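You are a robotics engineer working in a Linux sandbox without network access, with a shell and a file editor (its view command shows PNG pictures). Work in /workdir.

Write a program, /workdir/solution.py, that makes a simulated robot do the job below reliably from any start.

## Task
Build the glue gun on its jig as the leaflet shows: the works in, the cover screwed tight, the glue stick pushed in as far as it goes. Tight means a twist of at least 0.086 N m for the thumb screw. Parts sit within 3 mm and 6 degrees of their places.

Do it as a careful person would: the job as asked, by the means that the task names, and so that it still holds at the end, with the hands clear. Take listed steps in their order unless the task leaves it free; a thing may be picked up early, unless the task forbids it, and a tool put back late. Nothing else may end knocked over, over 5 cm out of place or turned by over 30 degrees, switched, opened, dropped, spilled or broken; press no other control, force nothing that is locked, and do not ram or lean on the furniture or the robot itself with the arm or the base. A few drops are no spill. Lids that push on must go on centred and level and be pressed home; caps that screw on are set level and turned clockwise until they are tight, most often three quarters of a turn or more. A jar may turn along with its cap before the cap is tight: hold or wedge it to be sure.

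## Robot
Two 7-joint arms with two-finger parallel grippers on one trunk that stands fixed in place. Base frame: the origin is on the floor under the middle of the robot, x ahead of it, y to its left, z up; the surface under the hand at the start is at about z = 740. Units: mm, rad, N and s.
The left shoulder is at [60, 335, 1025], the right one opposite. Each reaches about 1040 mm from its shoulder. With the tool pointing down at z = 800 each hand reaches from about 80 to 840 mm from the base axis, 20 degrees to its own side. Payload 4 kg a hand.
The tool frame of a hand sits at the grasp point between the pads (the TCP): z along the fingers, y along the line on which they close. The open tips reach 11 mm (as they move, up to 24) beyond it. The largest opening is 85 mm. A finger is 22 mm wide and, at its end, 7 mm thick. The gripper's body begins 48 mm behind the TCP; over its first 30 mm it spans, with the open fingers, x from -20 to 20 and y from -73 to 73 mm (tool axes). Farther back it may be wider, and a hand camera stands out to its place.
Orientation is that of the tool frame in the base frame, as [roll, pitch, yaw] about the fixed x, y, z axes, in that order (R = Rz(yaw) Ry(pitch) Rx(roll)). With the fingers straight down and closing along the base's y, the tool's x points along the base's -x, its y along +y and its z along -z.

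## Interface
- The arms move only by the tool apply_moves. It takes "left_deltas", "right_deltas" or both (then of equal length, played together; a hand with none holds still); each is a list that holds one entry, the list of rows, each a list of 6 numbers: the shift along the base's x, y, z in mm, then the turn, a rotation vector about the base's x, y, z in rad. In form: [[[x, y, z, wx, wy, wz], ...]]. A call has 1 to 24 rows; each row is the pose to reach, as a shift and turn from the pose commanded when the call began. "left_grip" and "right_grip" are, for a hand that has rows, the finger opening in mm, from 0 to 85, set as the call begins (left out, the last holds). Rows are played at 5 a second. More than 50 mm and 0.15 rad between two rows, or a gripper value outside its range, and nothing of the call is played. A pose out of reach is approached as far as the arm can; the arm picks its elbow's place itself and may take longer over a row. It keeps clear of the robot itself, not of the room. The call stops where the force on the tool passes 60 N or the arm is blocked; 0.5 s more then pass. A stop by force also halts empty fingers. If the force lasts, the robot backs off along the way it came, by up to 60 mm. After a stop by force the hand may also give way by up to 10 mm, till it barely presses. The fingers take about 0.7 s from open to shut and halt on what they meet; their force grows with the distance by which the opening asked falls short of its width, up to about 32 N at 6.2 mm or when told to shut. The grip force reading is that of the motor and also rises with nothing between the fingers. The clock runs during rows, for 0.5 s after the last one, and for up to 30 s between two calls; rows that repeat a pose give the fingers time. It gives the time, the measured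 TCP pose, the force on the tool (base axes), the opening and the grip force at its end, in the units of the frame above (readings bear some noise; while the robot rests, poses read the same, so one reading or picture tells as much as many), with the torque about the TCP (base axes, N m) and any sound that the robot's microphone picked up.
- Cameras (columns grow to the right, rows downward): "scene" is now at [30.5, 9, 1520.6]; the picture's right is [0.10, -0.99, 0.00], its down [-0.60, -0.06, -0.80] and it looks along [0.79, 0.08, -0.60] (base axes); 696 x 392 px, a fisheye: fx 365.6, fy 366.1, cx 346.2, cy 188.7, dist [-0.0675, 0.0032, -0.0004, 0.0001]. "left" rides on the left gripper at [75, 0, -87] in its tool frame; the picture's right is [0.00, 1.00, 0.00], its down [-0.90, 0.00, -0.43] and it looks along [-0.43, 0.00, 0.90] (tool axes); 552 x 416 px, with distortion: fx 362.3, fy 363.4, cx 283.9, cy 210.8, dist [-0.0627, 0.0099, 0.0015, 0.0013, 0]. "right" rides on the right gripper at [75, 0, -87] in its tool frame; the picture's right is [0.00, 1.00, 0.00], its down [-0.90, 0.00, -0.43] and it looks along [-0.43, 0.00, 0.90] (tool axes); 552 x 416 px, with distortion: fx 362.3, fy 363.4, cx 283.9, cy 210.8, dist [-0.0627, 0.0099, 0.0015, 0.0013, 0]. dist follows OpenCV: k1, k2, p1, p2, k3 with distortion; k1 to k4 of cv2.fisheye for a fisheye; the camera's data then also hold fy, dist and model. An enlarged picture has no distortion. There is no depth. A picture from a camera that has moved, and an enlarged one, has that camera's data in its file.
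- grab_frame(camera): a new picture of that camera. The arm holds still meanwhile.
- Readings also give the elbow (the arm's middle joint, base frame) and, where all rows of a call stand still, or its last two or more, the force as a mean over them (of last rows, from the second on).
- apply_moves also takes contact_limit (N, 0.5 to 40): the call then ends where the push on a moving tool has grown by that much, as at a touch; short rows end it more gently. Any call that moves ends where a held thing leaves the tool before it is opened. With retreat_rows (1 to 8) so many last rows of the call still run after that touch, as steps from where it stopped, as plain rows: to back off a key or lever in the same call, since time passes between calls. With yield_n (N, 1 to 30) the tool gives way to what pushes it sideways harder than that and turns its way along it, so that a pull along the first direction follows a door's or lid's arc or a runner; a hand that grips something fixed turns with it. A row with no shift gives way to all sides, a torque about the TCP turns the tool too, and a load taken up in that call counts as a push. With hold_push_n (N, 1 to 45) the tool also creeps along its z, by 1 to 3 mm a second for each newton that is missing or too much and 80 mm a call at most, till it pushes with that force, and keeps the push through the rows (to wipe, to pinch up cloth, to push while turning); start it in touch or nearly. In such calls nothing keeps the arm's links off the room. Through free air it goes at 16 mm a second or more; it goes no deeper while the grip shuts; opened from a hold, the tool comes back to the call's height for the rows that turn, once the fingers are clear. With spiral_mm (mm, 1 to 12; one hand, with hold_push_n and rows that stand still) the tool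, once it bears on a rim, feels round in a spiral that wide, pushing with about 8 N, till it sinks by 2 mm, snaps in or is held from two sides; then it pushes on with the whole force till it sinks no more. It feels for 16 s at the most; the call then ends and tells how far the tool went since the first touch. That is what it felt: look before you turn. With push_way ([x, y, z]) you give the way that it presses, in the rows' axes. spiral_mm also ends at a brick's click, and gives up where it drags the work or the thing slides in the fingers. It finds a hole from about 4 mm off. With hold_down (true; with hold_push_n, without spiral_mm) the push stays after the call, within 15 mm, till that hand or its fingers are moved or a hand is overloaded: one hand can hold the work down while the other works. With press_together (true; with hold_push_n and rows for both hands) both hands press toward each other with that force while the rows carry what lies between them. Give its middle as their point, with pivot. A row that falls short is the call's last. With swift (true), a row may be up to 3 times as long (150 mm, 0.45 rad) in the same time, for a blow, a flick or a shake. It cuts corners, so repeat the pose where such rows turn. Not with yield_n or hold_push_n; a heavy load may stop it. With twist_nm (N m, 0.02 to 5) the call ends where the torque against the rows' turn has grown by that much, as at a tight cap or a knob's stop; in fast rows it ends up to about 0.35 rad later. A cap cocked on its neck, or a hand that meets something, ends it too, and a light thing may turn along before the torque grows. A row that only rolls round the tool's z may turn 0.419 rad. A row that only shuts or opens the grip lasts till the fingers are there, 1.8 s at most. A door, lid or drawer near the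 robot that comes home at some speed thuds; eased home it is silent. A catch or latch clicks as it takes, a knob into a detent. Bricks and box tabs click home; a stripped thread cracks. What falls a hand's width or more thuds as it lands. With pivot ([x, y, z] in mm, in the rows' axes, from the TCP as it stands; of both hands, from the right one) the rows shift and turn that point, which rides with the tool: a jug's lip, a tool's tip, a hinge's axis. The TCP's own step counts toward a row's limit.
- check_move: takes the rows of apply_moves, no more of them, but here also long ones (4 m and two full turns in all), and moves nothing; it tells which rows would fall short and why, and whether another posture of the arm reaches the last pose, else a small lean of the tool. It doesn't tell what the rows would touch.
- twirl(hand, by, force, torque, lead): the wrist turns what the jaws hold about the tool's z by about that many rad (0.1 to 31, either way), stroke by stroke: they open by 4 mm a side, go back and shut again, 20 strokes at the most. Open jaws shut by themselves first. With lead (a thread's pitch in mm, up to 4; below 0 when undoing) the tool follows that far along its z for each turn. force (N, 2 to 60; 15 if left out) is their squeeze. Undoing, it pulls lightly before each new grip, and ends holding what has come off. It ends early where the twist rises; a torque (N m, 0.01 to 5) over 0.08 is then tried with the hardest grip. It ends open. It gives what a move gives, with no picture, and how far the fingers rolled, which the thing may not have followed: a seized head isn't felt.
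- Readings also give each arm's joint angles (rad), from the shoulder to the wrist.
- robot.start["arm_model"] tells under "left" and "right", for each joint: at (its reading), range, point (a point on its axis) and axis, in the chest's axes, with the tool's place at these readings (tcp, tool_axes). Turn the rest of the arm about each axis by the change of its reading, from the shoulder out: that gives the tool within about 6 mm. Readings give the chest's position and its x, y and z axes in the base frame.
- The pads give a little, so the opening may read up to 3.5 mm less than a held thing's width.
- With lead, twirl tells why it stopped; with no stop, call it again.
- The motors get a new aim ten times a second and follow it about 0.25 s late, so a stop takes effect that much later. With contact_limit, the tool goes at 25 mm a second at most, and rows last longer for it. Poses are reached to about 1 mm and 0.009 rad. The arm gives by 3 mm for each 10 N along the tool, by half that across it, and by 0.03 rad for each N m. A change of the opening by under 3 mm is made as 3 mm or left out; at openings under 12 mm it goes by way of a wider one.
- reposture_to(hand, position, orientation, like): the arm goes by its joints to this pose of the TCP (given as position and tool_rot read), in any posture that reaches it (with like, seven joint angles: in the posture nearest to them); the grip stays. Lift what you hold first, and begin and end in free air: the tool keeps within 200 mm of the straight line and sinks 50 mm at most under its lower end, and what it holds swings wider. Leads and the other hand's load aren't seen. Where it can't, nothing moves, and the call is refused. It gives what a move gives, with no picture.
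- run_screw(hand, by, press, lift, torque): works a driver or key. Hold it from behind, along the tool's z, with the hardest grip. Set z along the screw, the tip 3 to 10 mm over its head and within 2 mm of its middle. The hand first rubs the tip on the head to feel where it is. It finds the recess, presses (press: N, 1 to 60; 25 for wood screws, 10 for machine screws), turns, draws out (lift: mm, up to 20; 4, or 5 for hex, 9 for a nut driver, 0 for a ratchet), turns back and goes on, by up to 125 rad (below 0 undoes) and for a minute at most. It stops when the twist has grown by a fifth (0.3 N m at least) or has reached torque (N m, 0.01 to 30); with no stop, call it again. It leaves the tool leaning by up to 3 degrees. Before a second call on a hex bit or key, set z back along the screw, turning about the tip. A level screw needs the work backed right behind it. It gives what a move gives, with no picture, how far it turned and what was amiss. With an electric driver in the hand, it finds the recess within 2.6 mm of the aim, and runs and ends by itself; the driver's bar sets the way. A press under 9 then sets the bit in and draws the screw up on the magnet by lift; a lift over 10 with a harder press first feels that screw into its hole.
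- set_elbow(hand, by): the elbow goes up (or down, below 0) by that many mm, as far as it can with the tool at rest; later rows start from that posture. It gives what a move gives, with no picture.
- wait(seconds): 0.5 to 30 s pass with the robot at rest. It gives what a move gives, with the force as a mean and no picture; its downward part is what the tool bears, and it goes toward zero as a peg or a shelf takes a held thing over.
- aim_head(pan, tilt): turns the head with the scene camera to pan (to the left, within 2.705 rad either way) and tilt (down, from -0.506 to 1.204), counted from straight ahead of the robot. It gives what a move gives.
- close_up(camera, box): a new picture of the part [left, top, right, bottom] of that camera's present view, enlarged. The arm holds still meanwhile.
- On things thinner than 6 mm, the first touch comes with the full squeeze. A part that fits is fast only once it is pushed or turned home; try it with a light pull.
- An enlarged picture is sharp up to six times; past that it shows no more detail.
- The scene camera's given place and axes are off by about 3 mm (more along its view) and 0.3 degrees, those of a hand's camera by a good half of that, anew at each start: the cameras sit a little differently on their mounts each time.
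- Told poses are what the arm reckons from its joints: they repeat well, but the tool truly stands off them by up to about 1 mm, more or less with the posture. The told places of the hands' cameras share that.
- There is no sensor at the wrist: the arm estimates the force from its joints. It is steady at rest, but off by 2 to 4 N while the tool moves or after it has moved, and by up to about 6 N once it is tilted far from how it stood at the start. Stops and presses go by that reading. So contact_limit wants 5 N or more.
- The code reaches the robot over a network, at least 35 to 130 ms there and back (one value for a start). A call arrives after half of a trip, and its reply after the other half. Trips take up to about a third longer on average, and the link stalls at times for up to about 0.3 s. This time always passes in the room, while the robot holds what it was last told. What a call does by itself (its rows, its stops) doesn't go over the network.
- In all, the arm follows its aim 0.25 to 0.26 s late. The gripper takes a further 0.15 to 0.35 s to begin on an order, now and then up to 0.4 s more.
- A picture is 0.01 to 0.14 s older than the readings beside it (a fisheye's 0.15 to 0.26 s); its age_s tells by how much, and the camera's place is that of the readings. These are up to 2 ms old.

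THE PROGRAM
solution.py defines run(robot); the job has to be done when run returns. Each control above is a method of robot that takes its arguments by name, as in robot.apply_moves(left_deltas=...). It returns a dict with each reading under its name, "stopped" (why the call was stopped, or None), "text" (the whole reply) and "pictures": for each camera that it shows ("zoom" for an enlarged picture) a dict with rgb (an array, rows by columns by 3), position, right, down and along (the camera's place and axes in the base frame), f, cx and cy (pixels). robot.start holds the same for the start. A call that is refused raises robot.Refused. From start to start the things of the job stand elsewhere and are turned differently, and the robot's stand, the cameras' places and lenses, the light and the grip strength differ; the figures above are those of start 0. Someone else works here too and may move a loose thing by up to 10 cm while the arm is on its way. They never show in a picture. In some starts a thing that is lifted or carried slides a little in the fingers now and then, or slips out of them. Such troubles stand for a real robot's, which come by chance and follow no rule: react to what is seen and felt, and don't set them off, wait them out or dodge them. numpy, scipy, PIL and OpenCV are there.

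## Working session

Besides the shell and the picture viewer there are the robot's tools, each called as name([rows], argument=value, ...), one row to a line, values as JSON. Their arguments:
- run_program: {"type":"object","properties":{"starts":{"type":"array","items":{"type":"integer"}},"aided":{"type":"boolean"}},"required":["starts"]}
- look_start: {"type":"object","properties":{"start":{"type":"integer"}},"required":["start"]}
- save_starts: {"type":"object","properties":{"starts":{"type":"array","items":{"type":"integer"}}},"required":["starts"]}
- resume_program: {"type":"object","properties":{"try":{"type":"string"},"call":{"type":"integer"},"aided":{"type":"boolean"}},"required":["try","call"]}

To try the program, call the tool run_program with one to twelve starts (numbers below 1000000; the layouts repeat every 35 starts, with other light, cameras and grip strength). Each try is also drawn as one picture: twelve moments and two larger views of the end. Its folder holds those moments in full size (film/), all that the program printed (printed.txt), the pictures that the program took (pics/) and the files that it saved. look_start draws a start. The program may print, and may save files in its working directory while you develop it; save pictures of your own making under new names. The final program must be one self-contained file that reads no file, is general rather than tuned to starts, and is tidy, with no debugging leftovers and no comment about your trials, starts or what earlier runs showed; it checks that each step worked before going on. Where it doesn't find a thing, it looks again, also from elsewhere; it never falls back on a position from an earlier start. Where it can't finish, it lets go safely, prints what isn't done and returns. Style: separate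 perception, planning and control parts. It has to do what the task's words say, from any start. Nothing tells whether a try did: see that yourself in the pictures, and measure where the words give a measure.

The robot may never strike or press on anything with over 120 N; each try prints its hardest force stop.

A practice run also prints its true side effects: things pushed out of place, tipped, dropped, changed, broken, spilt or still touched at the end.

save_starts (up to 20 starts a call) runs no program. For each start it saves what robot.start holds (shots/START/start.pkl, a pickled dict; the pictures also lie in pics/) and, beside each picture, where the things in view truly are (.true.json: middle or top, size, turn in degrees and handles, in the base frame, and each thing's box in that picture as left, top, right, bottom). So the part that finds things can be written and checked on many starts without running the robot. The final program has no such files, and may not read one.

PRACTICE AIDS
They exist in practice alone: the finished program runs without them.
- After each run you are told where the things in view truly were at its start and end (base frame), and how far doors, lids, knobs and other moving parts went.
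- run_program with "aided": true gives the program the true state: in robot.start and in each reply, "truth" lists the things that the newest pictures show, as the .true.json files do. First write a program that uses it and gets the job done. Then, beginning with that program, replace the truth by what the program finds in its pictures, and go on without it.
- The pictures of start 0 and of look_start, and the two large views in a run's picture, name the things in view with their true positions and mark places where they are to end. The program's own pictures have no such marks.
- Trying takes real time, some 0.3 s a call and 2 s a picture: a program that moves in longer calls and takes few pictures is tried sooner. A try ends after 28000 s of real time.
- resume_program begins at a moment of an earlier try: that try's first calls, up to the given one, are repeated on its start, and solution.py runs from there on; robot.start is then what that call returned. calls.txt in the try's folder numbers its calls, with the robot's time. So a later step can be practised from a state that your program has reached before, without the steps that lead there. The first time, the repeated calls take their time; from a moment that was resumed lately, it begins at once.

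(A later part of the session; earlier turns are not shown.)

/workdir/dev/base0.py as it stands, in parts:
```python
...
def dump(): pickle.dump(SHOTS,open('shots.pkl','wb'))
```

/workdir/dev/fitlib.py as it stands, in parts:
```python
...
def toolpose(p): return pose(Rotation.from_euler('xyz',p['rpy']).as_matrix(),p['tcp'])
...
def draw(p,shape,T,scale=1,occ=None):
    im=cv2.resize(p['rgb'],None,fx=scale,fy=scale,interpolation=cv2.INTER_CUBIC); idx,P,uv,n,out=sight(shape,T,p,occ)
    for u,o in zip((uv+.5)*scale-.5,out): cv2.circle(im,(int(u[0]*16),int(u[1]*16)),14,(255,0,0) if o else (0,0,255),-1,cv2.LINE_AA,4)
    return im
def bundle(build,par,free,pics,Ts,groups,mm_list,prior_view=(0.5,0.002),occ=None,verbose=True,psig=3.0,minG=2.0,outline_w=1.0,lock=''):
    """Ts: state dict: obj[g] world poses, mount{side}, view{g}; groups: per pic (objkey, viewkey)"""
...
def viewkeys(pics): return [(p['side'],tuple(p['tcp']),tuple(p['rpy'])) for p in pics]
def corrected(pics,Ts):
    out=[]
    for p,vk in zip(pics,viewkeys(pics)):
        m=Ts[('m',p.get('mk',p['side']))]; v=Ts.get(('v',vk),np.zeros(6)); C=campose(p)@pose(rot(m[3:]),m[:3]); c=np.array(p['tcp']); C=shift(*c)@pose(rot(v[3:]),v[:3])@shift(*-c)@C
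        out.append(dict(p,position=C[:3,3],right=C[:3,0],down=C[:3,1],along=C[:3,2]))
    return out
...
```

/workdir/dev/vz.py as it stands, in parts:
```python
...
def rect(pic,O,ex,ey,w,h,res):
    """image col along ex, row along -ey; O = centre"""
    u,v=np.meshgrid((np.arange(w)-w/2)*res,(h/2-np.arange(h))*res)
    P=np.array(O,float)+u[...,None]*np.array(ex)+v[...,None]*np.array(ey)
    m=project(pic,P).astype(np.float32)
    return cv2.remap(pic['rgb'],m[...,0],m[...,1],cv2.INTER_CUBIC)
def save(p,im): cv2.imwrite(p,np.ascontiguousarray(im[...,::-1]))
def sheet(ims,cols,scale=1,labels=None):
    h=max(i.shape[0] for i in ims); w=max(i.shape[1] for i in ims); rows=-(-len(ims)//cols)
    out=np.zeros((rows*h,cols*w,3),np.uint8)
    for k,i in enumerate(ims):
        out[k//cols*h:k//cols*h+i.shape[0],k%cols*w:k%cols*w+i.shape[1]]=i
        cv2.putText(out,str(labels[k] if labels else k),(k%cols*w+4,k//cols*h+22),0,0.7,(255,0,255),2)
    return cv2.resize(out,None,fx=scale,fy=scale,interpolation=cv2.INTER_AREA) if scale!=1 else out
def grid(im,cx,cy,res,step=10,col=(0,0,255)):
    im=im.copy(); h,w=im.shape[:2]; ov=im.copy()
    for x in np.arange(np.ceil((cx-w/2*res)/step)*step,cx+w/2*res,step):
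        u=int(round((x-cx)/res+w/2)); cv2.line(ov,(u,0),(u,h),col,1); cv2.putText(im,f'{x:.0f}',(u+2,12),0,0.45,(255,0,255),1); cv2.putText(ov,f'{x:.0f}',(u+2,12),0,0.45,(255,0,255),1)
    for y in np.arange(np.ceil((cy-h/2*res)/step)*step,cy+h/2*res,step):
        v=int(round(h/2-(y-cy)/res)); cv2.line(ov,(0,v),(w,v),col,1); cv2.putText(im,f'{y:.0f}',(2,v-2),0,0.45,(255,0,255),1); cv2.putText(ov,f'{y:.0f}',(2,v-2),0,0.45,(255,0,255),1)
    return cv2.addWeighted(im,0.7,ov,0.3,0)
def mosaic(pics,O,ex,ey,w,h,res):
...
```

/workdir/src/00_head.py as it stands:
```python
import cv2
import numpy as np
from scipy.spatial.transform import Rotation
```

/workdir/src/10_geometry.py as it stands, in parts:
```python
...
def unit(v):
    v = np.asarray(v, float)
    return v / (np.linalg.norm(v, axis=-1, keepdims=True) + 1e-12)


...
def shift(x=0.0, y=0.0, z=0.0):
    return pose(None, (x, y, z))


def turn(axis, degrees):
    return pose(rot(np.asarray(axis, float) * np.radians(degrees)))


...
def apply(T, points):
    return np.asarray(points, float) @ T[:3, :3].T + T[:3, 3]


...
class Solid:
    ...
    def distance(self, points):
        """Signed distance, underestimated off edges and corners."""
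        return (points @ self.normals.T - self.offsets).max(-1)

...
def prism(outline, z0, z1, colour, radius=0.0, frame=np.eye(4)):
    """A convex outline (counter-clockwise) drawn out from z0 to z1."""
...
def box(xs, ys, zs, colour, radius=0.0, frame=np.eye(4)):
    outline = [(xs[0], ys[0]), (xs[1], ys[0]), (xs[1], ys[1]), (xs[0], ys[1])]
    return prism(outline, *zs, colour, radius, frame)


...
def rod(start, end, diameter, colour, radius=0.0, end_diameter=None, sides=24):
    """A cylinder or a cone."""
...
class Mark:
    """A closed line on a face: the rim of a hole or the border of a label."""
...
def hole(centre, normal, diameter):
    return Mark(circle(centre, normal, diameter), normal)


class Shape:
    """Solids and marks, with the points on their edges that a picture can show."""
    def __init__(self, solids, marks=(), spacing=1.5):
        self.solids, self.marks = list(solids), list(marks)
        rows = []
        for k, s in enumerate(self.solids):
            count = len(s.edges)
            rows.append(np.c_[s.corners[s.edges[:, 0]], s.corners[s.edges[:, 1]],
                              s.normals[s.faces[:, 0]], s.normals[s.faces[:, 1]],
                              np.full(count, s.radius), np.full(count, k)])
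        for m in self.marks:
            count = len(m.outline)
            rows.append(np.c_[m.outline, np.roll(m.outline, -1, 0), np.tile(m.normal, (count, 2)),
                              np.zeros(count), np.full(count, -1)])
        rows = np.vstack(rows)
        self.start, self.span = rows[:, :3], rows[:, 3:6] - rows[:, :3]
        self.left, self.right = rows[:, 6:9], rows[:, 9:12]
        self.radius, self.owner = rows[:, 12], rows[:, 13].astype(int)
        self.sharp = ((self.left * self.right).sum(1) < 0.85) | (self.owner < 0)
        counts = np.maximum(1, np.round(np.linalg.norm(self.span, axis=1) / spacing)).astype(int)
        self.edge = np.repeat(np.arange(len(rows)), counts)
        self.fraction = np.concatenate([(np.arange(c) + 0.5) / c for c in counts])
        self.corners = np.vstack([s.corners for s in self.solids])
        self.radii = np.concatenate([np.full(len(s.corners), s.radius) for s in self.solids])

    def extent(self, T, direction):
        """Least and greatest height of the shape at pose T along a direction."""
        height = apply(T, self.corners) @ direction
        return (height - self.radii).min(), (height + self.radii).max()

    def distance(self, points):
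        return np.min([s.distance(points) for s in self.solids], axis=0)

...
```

View /tmp/a.png

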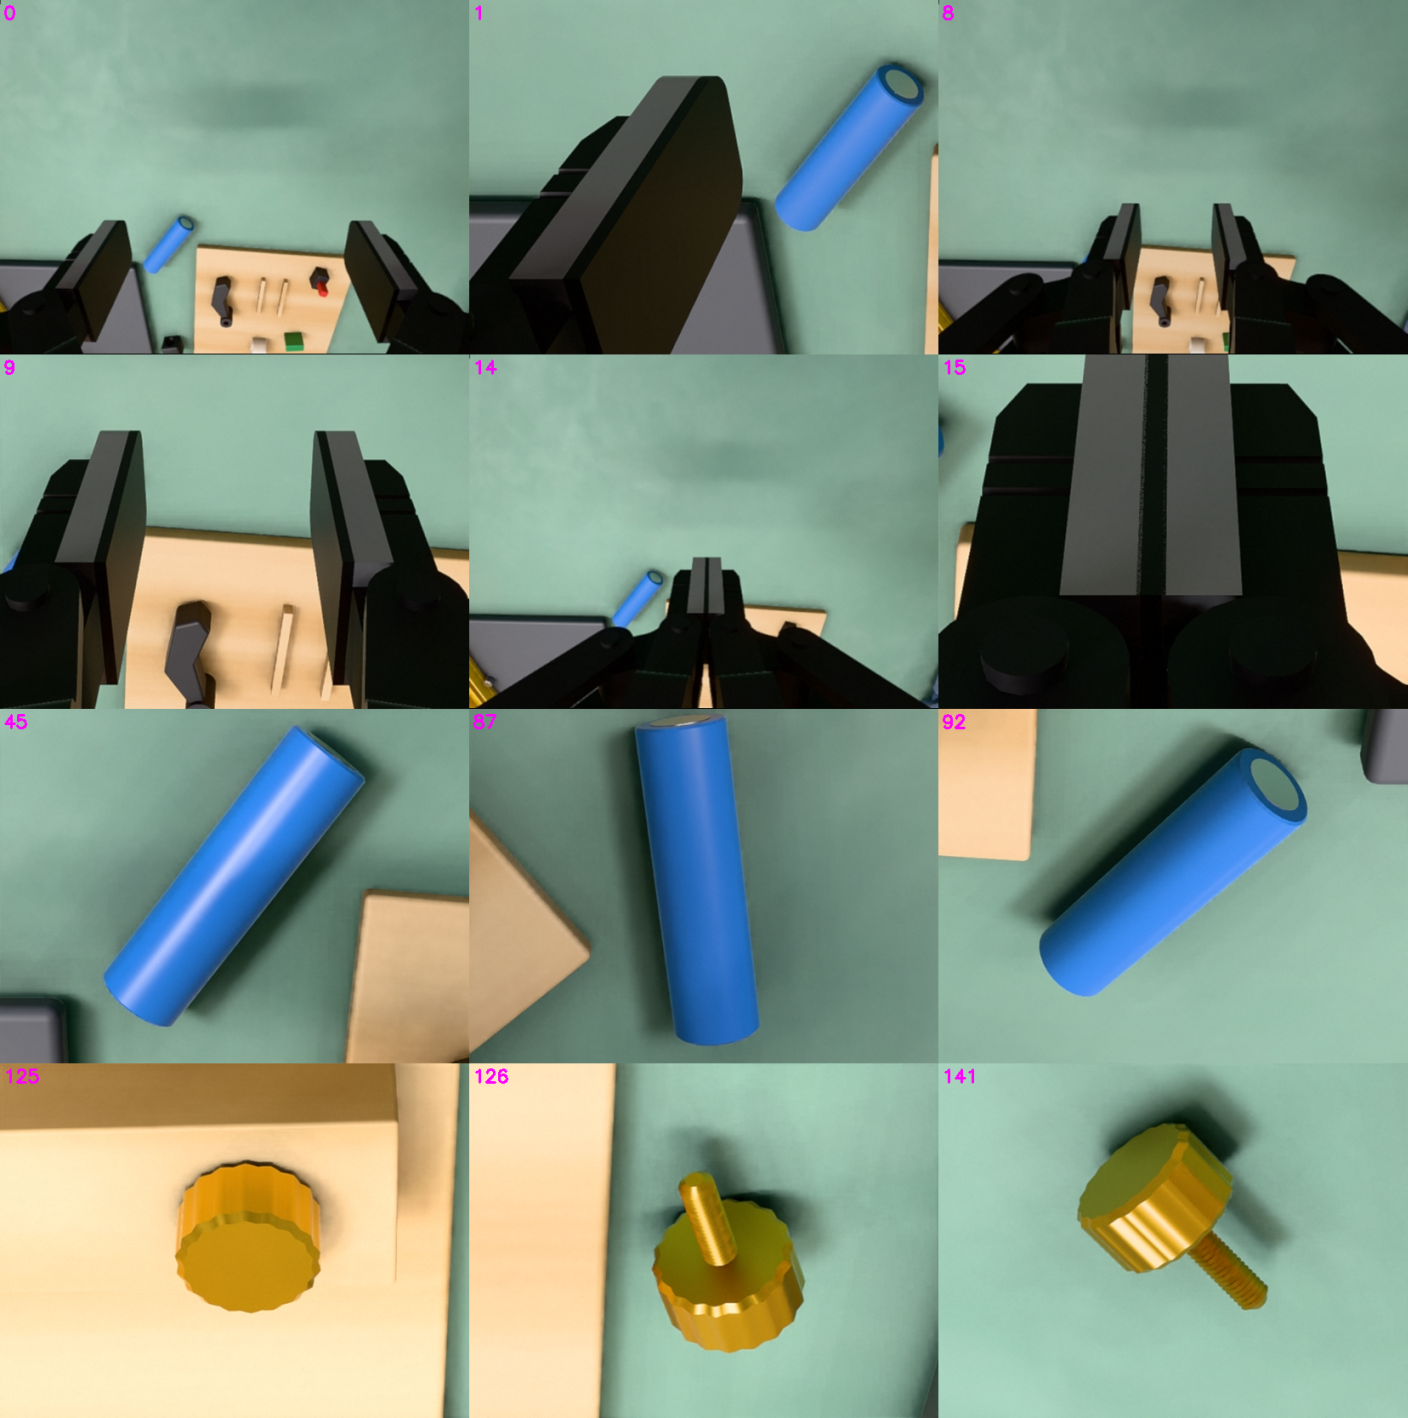

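View /tmp/b.png

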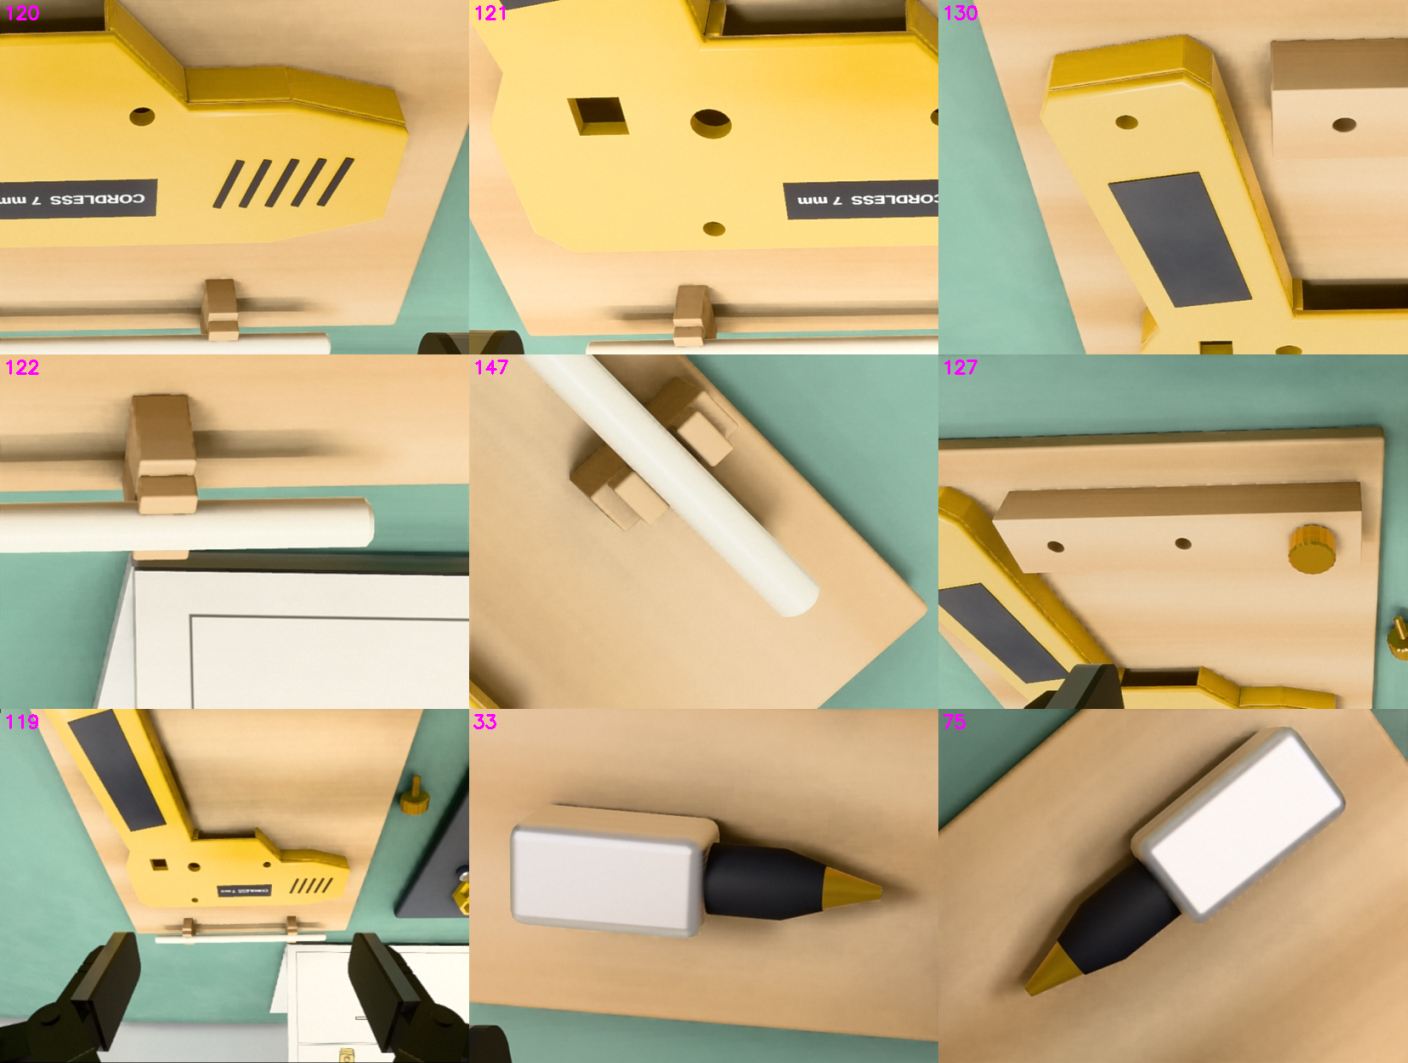

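```bash
cd /workdir/dev; cat > t.py <<'EOF'
from fitlib import *
S=pickle.load(open('../data/p13.pkl','rb')); T0,_=pickle.load(open('../data/hcal.pkl','rb'))
Ts={('m','right'):T0[('m','right')],('m','left'):np.zeros(6)}; C=corrected(S,Ts)
def R(ps,F,w,h,res,step=10): return vz.grid(vz.mosaic([C[i] for i in ps],F[:3,3],F[:3,0],F[:3,1],w,h,res),0,0,res,step)
a=R([42],shift(555,183,763)@turn(Z,-95),400,700,.1,5)
b=R([33],shift(683,193,758)@turn(Z,-95),800,300,.1,5)
c=R([117],shift(474,-315,748)@turn(Z,-58),400,400,.08,5)
d=R([108,109,118,107,116],shift(617+67,-281,763.5)@turn(Z,-88)@shift(0,-65),900,950,.2,10)
out=np.zeros((1000,1700,3),np.uint8); out[:700,:400]=a; out[700:,:800]=b; out[:400,400:800]=c; out[:950,800:]=d
vz.save('/tmp/a.png',out)
EOF
python3 t.py
```

```text
(no output)
```

View /tmp/a.png

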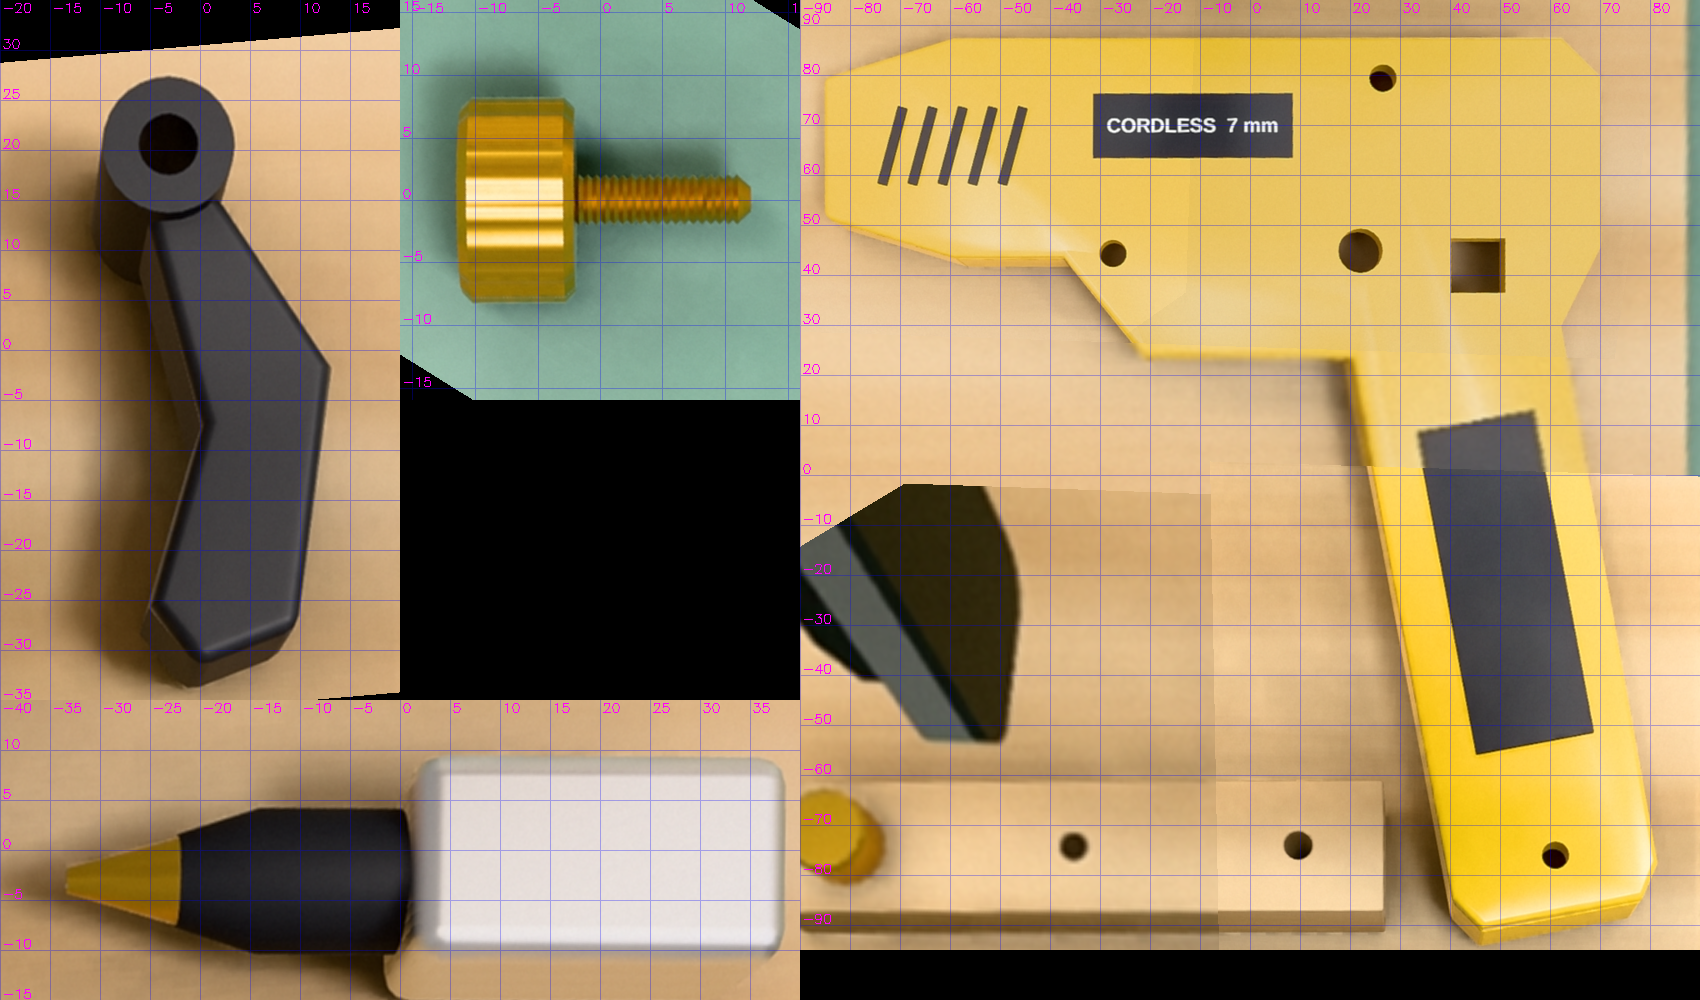

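```bash
cd /workdir/dev; cat > fit_parts.py <<'EOF'
from fitlib import *
np.set_printoptions(precision=3,suppress=True,linewidth=150)
S=pickle.load(open('../data/p13.pkl','rb'))
def blk(l,w,h,r,F,z=0): return box((-l/2,l/2),(-w/2,w/2),(z-h/2,z+h/2),'c',r,F)
def P(p,n):
    return shift(p[n+'X'],p[n+'Y'],p[n+'Z'])@turn(Z,p[n+'A']*3)
def R(F,a,b,*k,**kw): return rod(apply(F,a),apply(F,b),*k,**kw)
def H(F,c,n,d): return hole(apply(F,c),F[:3,:3]@n,d)
def part(p,n):
    F=P(p,n); g=lambda k:p[n+'_'+k]
    if n in('sleeve','carr','guide'):
        if n=='guide': F=F@turn(X,90)
        return [blk(g('l'),g('w'),g('h'),g('r'),F)],[H(F,(s*g('l')/2,0,g('hz')),X*s,g('hd')) for s in(1,-1)]
    if n=='charge': return [blk(g('l'),g('w'),g('h'),g('r'),F)],[]
    if n=='switch': return [blk(g('l'),g('w'),g('h'),g('r'),F,g('h')/2),box((g('o')-g('a')/2,g('o')+g('a')/2),(-g('b')/2,g('b')/2),(g('h')-2,g('t')),'c',g('r2'),F)],[]
    if n=='pilot': return [blk(g('l'),g('l'),g('h'),g('r'),F,g('h')/2),R(F,(0,0,g('h')-1),(0,0,g('c')),g('d'),'c'),R(F,(0,0,g('c')),(0,0,g('t')),g('d'),'c',end_diameter=g('d2'))],[]
    if n=='cell': return [R(F,(0,-g('l')/2,0),(0,g('l')/2,0),g('d'),'c',g('r'))],[H(F,(0,s*g('l')/2,0),Y*s,g('hd')) for s in(1,-1)]
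    if n=='heater': return [blk(g('l'),g('w'),g('h'),g('r'),F),R(F,(-17,0,0),(g('a'),0,0),g('d'),'c'),R(F,(g('a'),0,0),(g('b'),0,0),g('d'),'c',end_diameter=g('d2')),R(F,(g('b'),0,0),(g('c'),0,0),g('d3'),'c',end_diameter=g('d4'))],[]
    if n=='trigger':
        F=F@turn(X,g('rx')*3)@turn(Y,g('ry')*3); V=np.array([(g(f'x{i}'),g(f'y{i}')) for i in range(7)])
        return [R(F,(0,0,-g('h')/2),(0,0,g('h')/2),g('d'),'c'),prism(V[[0,6,2,1]],g('z0'),g('z1'),'c',g('r'),F),prism(V[[6,5,4,3,2]],g('z0'),g('z1'),'c',g('r'),F)],[H(F,(0,0,g('h')/2),Z,g('hd'))]
par={}
def add(n,x,y,z,a,**k):
    par.update({n+'X':x,n+'Y':y,n+'Z':z,n+'A':a/3}); par.update({n+'_'+q:v for q,v in k.items()})
add('sleeve',710,253,758,56,l=18,w=18,h=20,r=1,hz=0,hd=13); add('carr',633,221,758,-95,l=16,w=22,h=20,r=1,hz=0,hd=13); add('guide',642,120,749,-169,l=22,w=18,h=20,r=1,hz=0,hd=13)
add('charge',618,260,757,-87,l=20,w=10,h=18,r=.8); add('switch',527,279,748,-19,l=18,w=12,h=14,r=.8,a=7,b=6,t=28,r2=.6,o=0); add('pilot',676,289,748,64,l=11,h=19,r=.8,c=25.5,t=27,d=5,d2=2.5)
add('cell',491,131,749,-127,l=65,d=18,r=.6,hd=12)
c=apply(shift(683,193,758)@turn(Z,-95),(16.5,0,0)); add('heater',*c,-95,l=36,w=20,h=20,r=2,a=-33,b=-41,c=-51,d=14,d2=9,d3=9,d4=2.4)
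c=apply(shift(555,183,757)@turn(Z,-95),(-5.3,21.5,0)); add('trigger',*c,-95,rx=.7,ry=0,h=18,d=13,hd=5.9,z0=-7,z1=7,r=.8)
for i,(x,y) in enumerate([(-3,-2),(3.3,-2),(16.3,-21),(13,-47),(3.8,-50),(-1.5,-45),(3.8,-26.8)]): par[f'trigger_x{i}']=x; par[f'trigger_y{i}']=y
def builder(names):
    def b(p):
        so=[];ma=[]
        for n in names: a,m=part(p,n); so+=a; ma+=m
        return Shape(so,ma,1.0)
    return b
if __name__=='__main__':
    names=['sleeve','carr','guide','charge','switch','pilot','cell']
    pics=[p for p in S if p['tag'] in names]; Ts={('o',0):np.eye(4)}; groups=[(0,v) for v in viewkeys(pics)]
    free=[n+k for n in names for k in 'XYZA']
    par,sd,rel=bundle(builder(names),par,[],pics,Ts,groups,[4,4,3,3,2,2],prior_view=(1e-3,1e-6),lock='o',minG=4,outline_w=3)
    par,sd,rel=bundle(builder(names),par,free,pics,Ts,groups,[2,1.5,1.5,1,1],prior_view=(.05,1e-4),lock='o',minG=4,outline_w=3)
    print(Ts[('m','left')])
    names+=['heater','trigger']; pics=[p for p in S if p['tag'] in names]; groups=[(0,v) for v in viewkeys(pics)]
    free=[k for k in par if k not in('triggerA','trigger_y0','trigger_y1','switch_r2')]
    par,sd,rel=bundle(builder(names),par,free,pics,Ts,groups,[2,2,1.5,1.5,1,1,.7,.7,.5,.5],prior_view=(.1,3e-4),lock='o',minG=3,outline_w=2,psig=1)
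    for n in names: print(n,{k[len(n):]:round(float(v)*(3 if k[-1]=='A' else 1),2) for k,v in par.items() if k.startswith(n)})
    print(Ts[('m','left')],np.array([v for k,v in Ts.items() if k[0]=='v']).std(0)*[1,1,1,1e3,1e3,1e3])
    pickle.dump((par,Ts),open('../data/pfit.pkl','wb')); sh=builder(names)(par)
    idx=[47,48,63,53,70,56,57,50,59]; ims=[]
    for i in idx: j=[k for k,p in enumerate(pics) if p is S[i]][0]; ims.append(draw(S[i],sh,rel(S[i],groups[j])))
    vz.save('/tmp/a.png',vz.sheet(ims,3,1,idx))
EOF
time python3 fit_parts.py | grep -v med
```

```text
Traceback (most recent call last):
  File "/workdir/dev/fit_parts.py", line 26, in <module>
    add('charge',618,260,757,-87,l=20,w=10,h=18,r=.8); add('switch',527,279,748,-19,l=18,w=12,h=14,r=.8,a=7,b=6,t=28,r2=.6,o=0); add('pilot',676,289,748,64,l=11,h=19,r=.8,c=25.5,t=27,d=5,d2=2.5)
                                                       ~~~^^^^^^^^^^^^^^^^^^^^^^^^^^^^^^^^^^^^^^^^^^^^^^^^^^^^^^^^^^^^^^^^^^^^^
TypeError: add() got multiple values for argument 'a'

real	0m0.658s
user	0m0.521s
sys	0m0.194s
```

View /tmp/a.png

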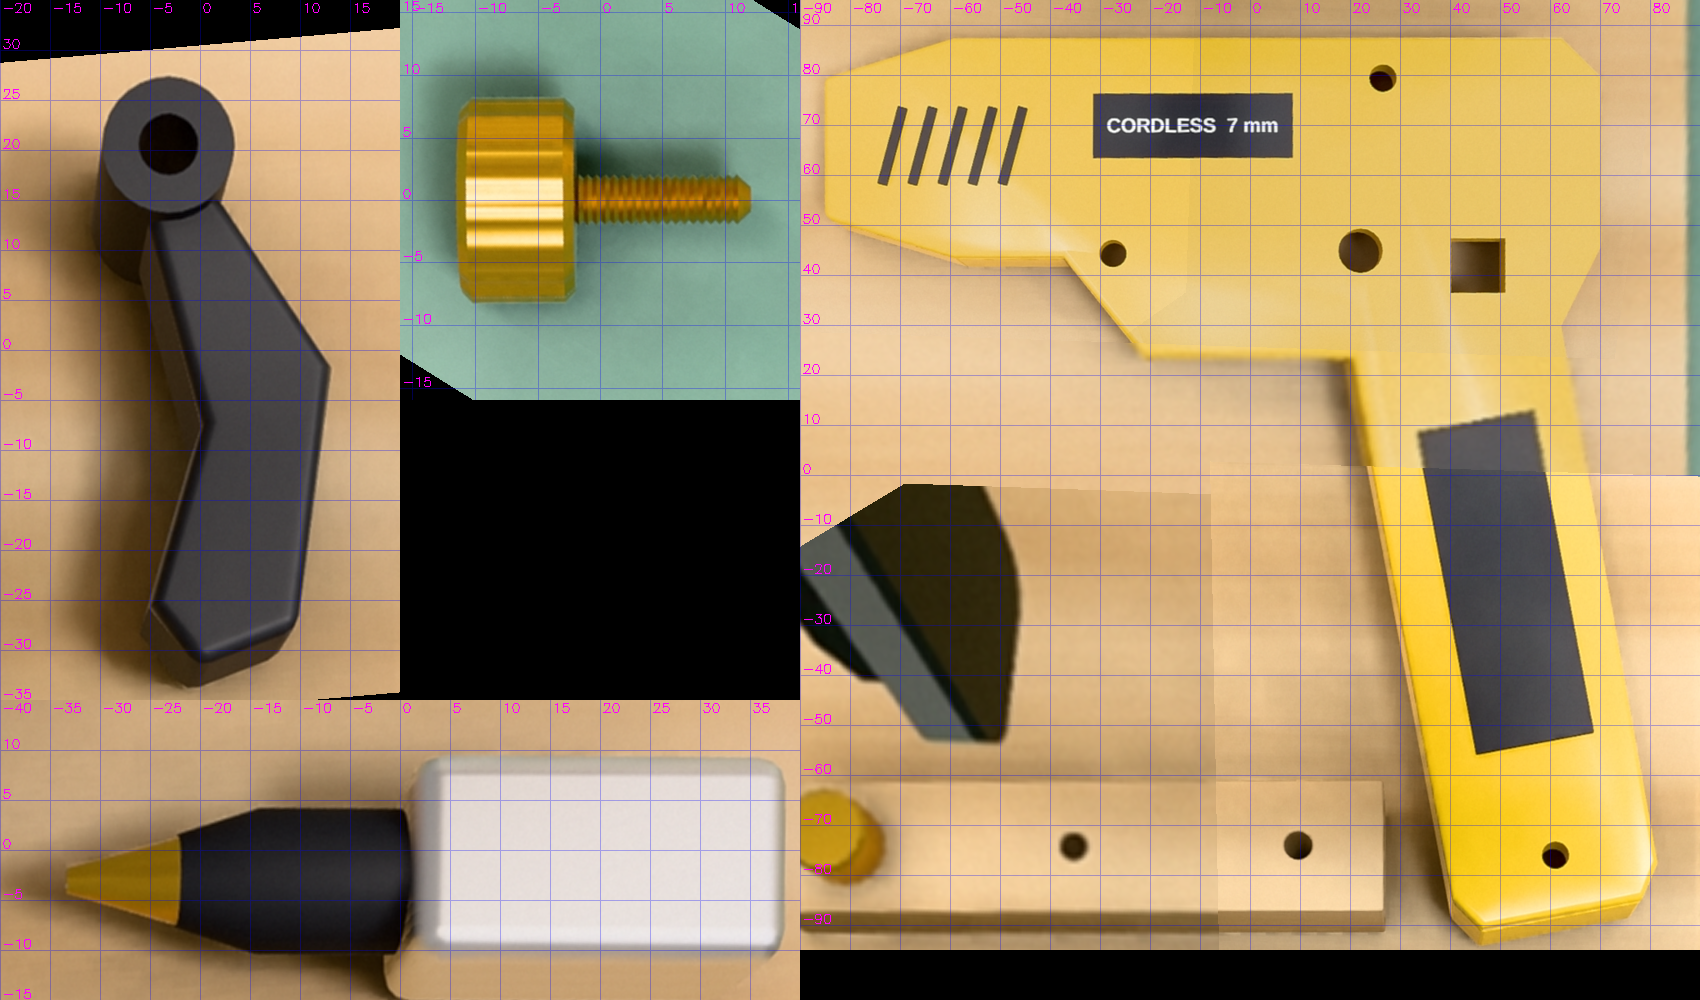

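```bash
cd /workdir/dev; sed -i 's/def add(n,x,y,z,a,\*\*k)/def add(n,x,y,z,a,\/,**k)/' fit_parts.py; time python3 fit_parts.py | grep -v med
```

```text
[ 1.097  3.387  0.405  0.001 -0.001 -0.003]
sleeve {'X': 709.68, 'Y': 253.15, 'Z': 757.41, 'A': 56.0, '_l': 17.9, '_w': 17.94, '_h': 20.72, '_r': 1.46, '_hz': 0.27, '_hd': 11.9}
carr {'X': 632.52, 'Y': 221.06, 'Z': 757.77, 'A': -95.23, '_l': 16.0, '_w': 21.98, '_h': 19.88, '_r': 1.41, '_hz': -0.02, '_hd': 12.28}
guide {'X': 641.42, 'Y': 120.34, 'Z': 748.59, 'A': -169.05, '_l': 21.85, '_w': 18.54, '_h': 19.84, '_r': 1.39, '_hz': -0.08, '_hd': 12.2}
charge {'X': 618.04, 'Y': 260.52, 'Z': 756.52, 'A': -86.94, '_l': 19.87, '_w': 9.89, '_h': 18.39, '_r': 0.9}
switch {'X': 526.38, 'Y': 278.62, 'Z': 748.11, 'A': -18.99, '_l': 17.88, '_w': 11.82, '_h': 14.28, '_r': 0.87, '_a': 6.82, '_b': 6.74, '_t': 28.14, '_r2': 0.6, '_o': 0.0}
pilot {'X': 675.89, 'Y': 289.33, 'Z': 747.06, 'A': 65.16, '_l': 11.25, '_h': 19.69, '_r': 1.5, '_c': 26.52, '_t': 26.5, '_d': 4.94, '_d2': 5.01}
cell {'X': 490.9, 'Y': 130.87, 'Z': 749.19, 'A': -127.55, '_l': 65.27, '_d': 18.0, '_r': 1.26, '_hd': 11.98}
heater {'X': 681.64, 'Y': 176.45, 'Z': 757.73, 'A': -95.21, '_l': 35.99, '_w': 20.03, '_h': 20.03, '_r': 3.15, '_a': -32.08, '_b': -39.93, '_c': -50.91, '_d': 13.88, '_d2': 8.78, '_d3': 8.41, '_d4': 2.41}
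trigger {'X': 577.08, 'Y': 185.83, 'Z': 757.61, 'A': -95.0, '_rx': 0.86, '_ry': 0.34, '_h': 18.02, '_d': 12.92, '_hd': 5.79, '_z0': -7.8, '_z1': 6.72, '_r': 0.76, '_x0': -2.44, '_y0': -2.0, '_x1': 3.91, '_y1': -2.0, '_x2': 16.7, '_y2': -20.2, '_x3': 13.44, '_y3': -45.69, '_x4': 3.88, '_y4': -49.58, '_x5': -1.32, '_y5': -43.97, '_x6': 3.89, '_y6': -26.55}
[ 1.158  3.322  1.726  0.001 -0.001 -0.002] [0.207 0.2   0.182 0.287 0.347 0.353]
real	0m31.856s
user	0m41.228s
sys	0m0.385s
```

View /tmp/a.png

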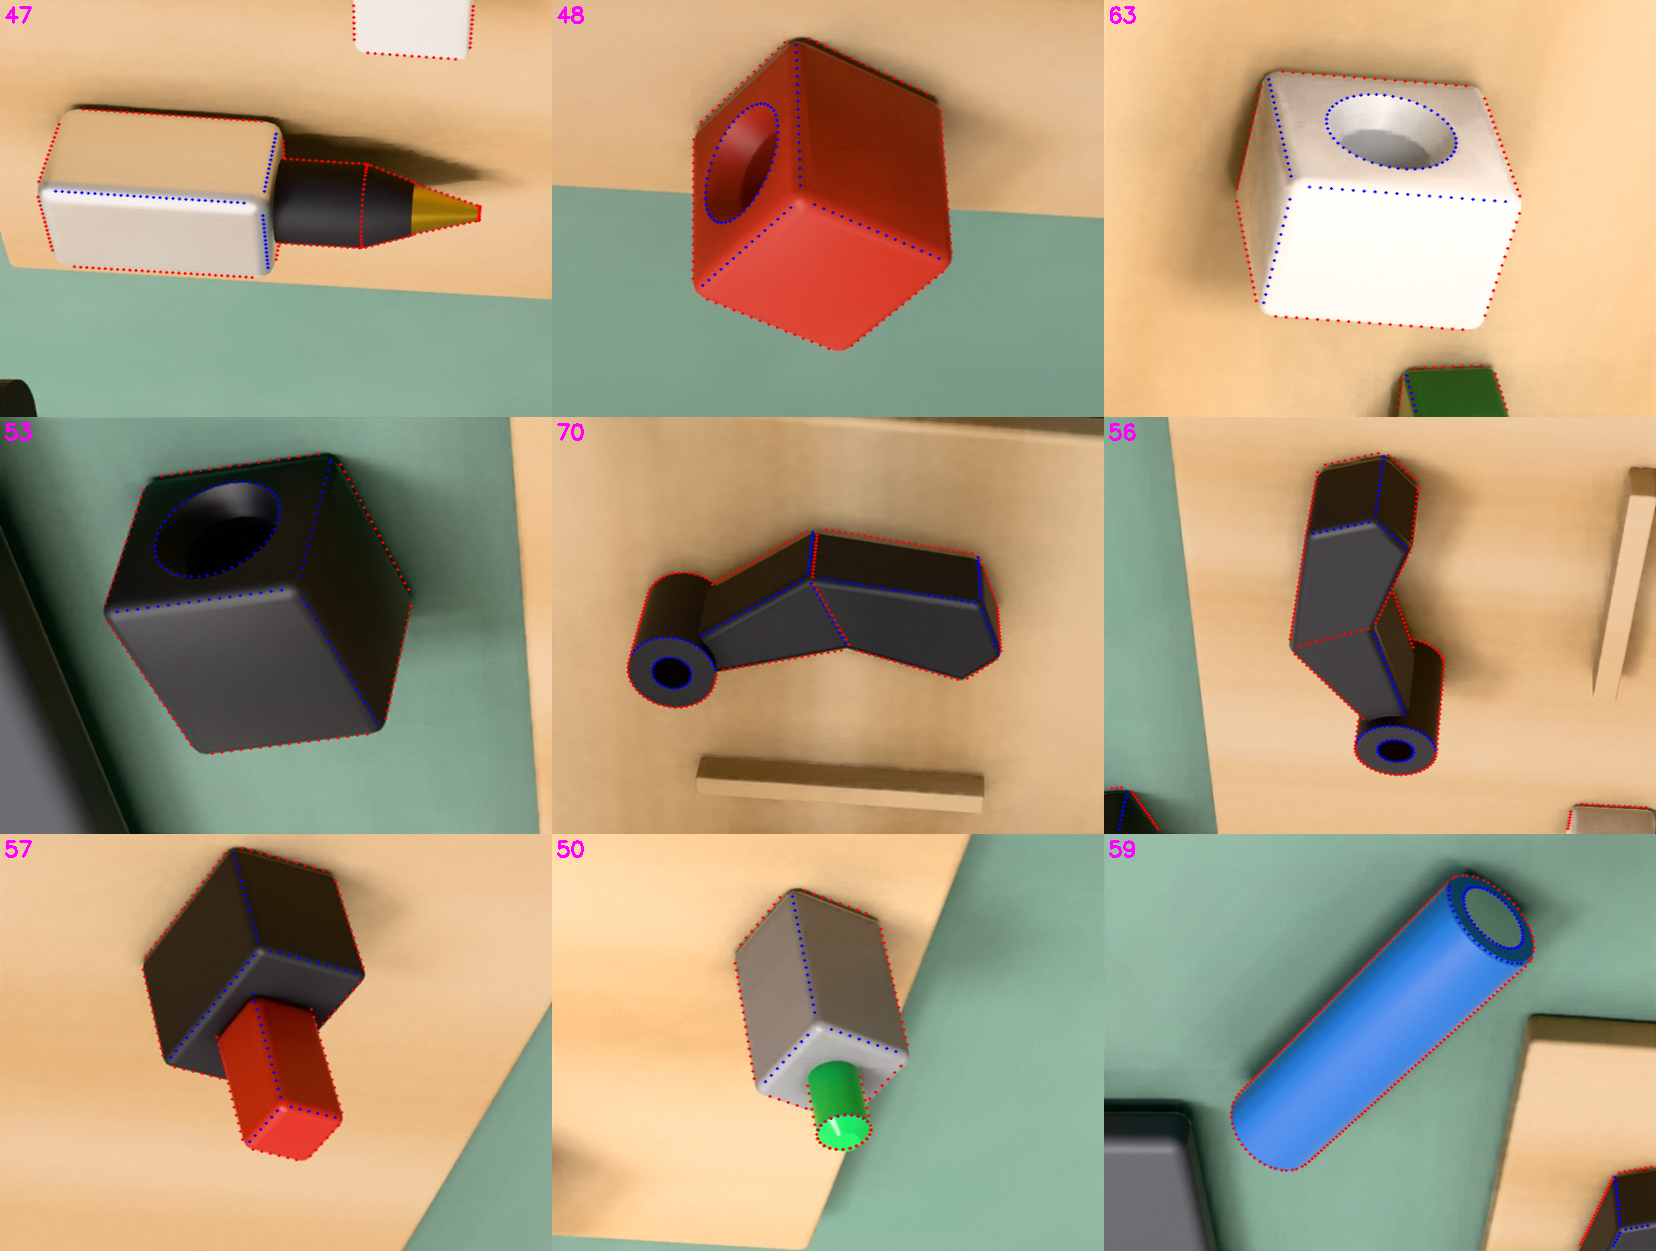

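```bash
cd /workdir/dev; python3 - <<'EOF'
s=open('../src/10_geometry.py').read()
s=s.replace('''        self.corners = np.vstack([s.corners for s in self.solids])
''','''        self.corners = np.vstack([s.corners for s in self.solids])
        self._drop_seams()
''').replace('''    def extent(self, T, direction):''','''    def _drop_seams(self):
        """Leave out the edges that lie in or on another solid of the same colour."""
        edge = self.edge
        points = (self.start[edge] + self.span[edge] * self.fraction[:, None]
                  + unit(self.left[edge] + self.right[edge]) * self.radius[edge, None])
        colours = np.array([s.colour for s in self.solids] + [""])[self.owner[edge]]
        buried = np.zeros(len(edge), bool)
        for k, s in enumerate(self.solids):
            buried |= (self.owner[edge] != k) & (colours == s.colour) & (s.distance(points) < 0.05)
        self.edge, self.fraction = edge[~buried], self.fraction[~buried]

    def extent(self, T, direction):''')
open('../src/10_geometry.py','w').write(s)
EOF
cat > fit_right.py <<'EOF'
from fitlib import *
from fit_parts import R,H,P
np.set_printoptions(precision=3,suppress=True,linewidth=150)
S=pickle.load(open('../data/p13.pkl','rb')); T0,_=pickle.load(open('../data/hcal.pkl','rb'))
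O=np.array([(-84,-14),(-58,-22),(-36,-22),(-20,-42),(22,-42),(42,-150),(48,-156),(80,-150),(83,-143),(64,-36),(72,-20),(72,14),(64,22),(-58,22),(-84,14)],float)
def rectm(F,x,y,l,w,z,a=0): 
    return Mark(apply(F@shift(x,y,z)@turn(Z,a),[(-l/2,-w/2,0),(l/2,-w/2,0),(l/2,w/2,0),(-l/2,w/2,0)]),F[:3,2])
def part(p,n):
    F=P(p,n); g=lambda k:p[n+'_'+k]
    if n=='cover':
        c=O.mean(0); so=[prism(O[ids],-g('h'),0,'c',0,F) for ids in ([0,1,2,13,14],[13,2,9,10,11,12],[2,3,4,9],[4,5,6,7,8,9])]
        ma=[H(F,(g(f'b{i}x'),g(f'b{i}y'),0),Z,g('hd')) for i in range(3)]+[H(F,(g('px'),g('py'),0),Z,g('pd')),rectm(F,g('sx'),g('sy'),g('sl'),g('sw'),0),rectm(F,g('lx'),g('ly'),g('ll'),g('lw'),0),rectm(F,g('gx'),g('gy'),g('gl'),g('gw'),0,g('ga'))]
        ma+=[rectm(F,g('vx')+g('vs')*i,g('vy'),g('vl'),g('vw'),0,g('va')*3) for i in range(5)]
        return so,ma
    if n in('s2','s3'):
        F=F@turn(Y,90); g=lambda k:p['s_'+k]
        return [R(F,(0,0,0),(0,0,g('h')),g('D'),'c',g('r')),R(F,(0,0,1),(0,0,-g('l')),g('d'),'c',g('r2'))],[]
    if n=='stick': return [R(F,(-g('l')/2,0,0),(g('l')/2,0,0),g('d'),'c',g('r'))],[]
    if n=='board':
        so=[box((-g('l')/2,g('l')/2),(-g('w')/2,g('w')/2),(-g('h'),0),'c',.5,F),box((g('x0'),g('x1')),(g('y0'),g('y1')),(-1,g('t')),'c',.3,F)]
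        for x in (g('c0'),g('c1')):
            so+=[box((x-g('cl')/2,x+g('cl')/2),(g('cy')-g('cw')/2,g('cy')+g('cw')/2),(-1,g('ch')),'c',.3,F)]
            so+=[box((x-g('cl')/2,x+g('cl')/2),(g('cy')+s*g('do')-g('dw')/2,g('cy')+s*g('do')+g('dw')/2),(0,g('dh')),'c',.3,F) for s in(1,-1)]
        return so,[H(F,(g('hx')+45*i,g('hy'),g('t')),Z,g('hd')) for i in (1,2)]
par={}
def add(n,x,y,z,a,/,**k):
    par.update({n+'X':x,n+'Y':y,n+'Z':z,n+'A':a/3}); par.update({n+'_'+q:v for q,v in k.items()})
c=apply(shift(617+67,-281,763.5)@turn(Z,-88),(-1.6,.6,0))
add('cover',*c,-88,h=15,hd=5.2,b0x=-26,b0y=-21.5,b1x=28,b1y=13.5,b2x=62.4,b2y=-141.6,px=23.5,py=-21,pd=8.6,sx=47,sy=-24,sl=11,sw=11,lx=-10,ly=4,ll=40,lw=13,gx=52.5,gy=-87,gl=24,gw=66,ga=10.5,vx=-70,vs=6,vy=0,vl=2,vw=16,va=-5)
c=apply(shift(474,-315,748.6)@turn(Z,-58),(-2,0,0)); add('s3',*c,122)
c=apply(shift(615,-165,748.6)@turn(Z,-163),(-2,0,0)); add('s2',*c,17)
par.update(s_h=9,s_D=15.8,s_r=1,s_l=14,s_d=3.7,s_r2=1)
add('stick',750,-273,763.6,-88,l=150,d=7,r=.7)
add('board',639,-277,748.5,-88,l=200,w=250,h=8,x0=-90,x1=25,y0=-108,y1=-82,t=16,c0=-45,c1=45,cl=10,cy=111,cw=22,ch=12,do=5.7,dw=4,dh=16,hx=-75,hy=-95,hd=5.4)
def builder(names):
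    def b(p):
        so=[];ma=[]
        for n in names: a,m=part(p,n); so+=a; ma+=m
        return Shape(so,ma,1.5)
    return b
names=['cover','s2','s3','stick','board']
pics=[p for p in S if p['tag'] in 's2 s3 c1 c2 c3 k1 k2 rack rf'.split()]; Ts={('o',0):np.eye(4),('m','right'):T0[('m','right')]}; groups=[(0,v) for v in viewkeys(pics)]
occ=lambda p,q:(q[:,1]/q[:,2]>0.13)&(abs(q[:,0]/q[:,2])>0.28)
free=[k for k in par if k not in ('board_l','board_w')]
par,sd,rel=bundle(builder(names),par,free,pics,Ts,groups,[3,3,2,2,1.5,1.5,1,1,.7,.7,.5],prior_view=(.1,3e-4),lock='om',minG=3,outline_w=1,psig=1,occ=occ,verbose=False)
for n in names+['s_']: print(n,{k[len(n):]:round(float(v)*(3 if k[-1]=='A' else 1),2) for k,v in par.items() if k.startswith(n)})
sh=builder(names)(par); idx=[121,130,122,147,127,141]; ims=[]
for i in idx: j=[k for k,p in enumerate(pics) if p is S[i]][0]; ims.append(draw(S[i],sh,rel(S[i],groups[j])))
vz.save('/tmp/a.png',vz.sheet(ims,3,.9,idx))
EOF
time python3 fit_right.py
cat > fit_fing.py <<'EOF'
from fitlib import *
np.set_printoptions(precision=3,suppress=True,linewidth=150)
S=pickle.load(open('../data/p13.pkl','rb')); T0,_=pickle.load(open('../data/hcal.pkl','rb')); _,T1=pickle.load(open('../data/pfit.pkl','rb'))
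C=corrected(S[:32],{('m','right'):T0[('m','right')],('m','left'):T1[('m','left')]}); ims=[]
for i in (1,2,9,17,18,25):
    p=C[i]; T=toolpose(p); s=-1 if i in(1,17) else 1
    ims.append(vz.grid(vz.rect(p,apply(T,(11,s*(p['width']/2+3),3)),T[:3,1],T[:3,2],300,520,.1),s*(p['width']/2+3),3,.1,5))
for i in (1,9):
    p=C[i]; T=toolpose(p); ims.append(vz.grid(vz.rect(p,apply(T,(0,-p['width']/2,3)),T[:3,0],T[:3,2],300,520,.1),0,3,.1,5))
vz.save('/tmp/b.png',(255*(vz.sheet(ims,4,1,['']*8)/255)**.6).astype(np.uint8))
EOF
python3 fit_fing.py
```

```text
cover {'X': 684.58, 'Y': -279.36, 'Z': 763.29, 'A': -87.93, '_h': 14.6, '_hd': 5.29, '_b0x': -26.02, '_b0y': -21.52, '_b1x': 28.05, '_b1y': 13.55, '_b2x': 62.49, '_b2y': -141.82, '_px': 23.53, '_py': -21.01, '_pd': 8.69, '_sx': 47.08, '_sy': -24.01, '_sl': 10.8, '_sw': 10.82, '_lx': -9.98, '_ly': 4.05, '_ll': 39.98, '_lw': 12.91, '_gx': 52.51, '_gy': -87.2, '_gl': 24.11, '_gw': 65.96, '_ga': 10.5, '_vx': -70.12, '_vs': 6.01, '_vy': 0.03, '_vl': 2.09, '_vw': 16.09, '_va': -5.0}
s2 {'X': 617.83, 'Y': -164.86, 'Z': 748.35, 'A': 17.51}
s3 {'X': 472.72, 'Y': -313.32, 'Z': 748.51, 'A': 122.31}
stick {'X': 750.09, 'Y': -273.05, 'Z': 763.79, 'A': -87.91, '_l': 150.84, '_d': 7.02, '_r': 1.71}
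board {'X': 639.49, 'Y': -277.09, 'Z': 747.83, 'A': -87.93, '_l': 200.0, '_w': 250.0, '_h': 7.14, '_x0': -92.02, '_x1': 22.46, '_y0': -108.06, '_y1': -82.2, '_t': 16.32, '_c0': -46.18, '_c1': 45.99, '_cl': 7.89, '_cy': 111.09, '_cw': 22.04, '_ch': 12.23, '_do': 5.59, '_dw': 4.87, '_dh': 16.25, '_hx': -75.07, '_hy': -95.12, '_hd': 5.51}
s_ {'h': 9.06, 'D': 16.24, 'r': 1.34, 'l': 14.08, 'd': 2.79, 'r2': 1.64}
real	0m38.921s
user	1m15.378s
sys	0m0.691s
```

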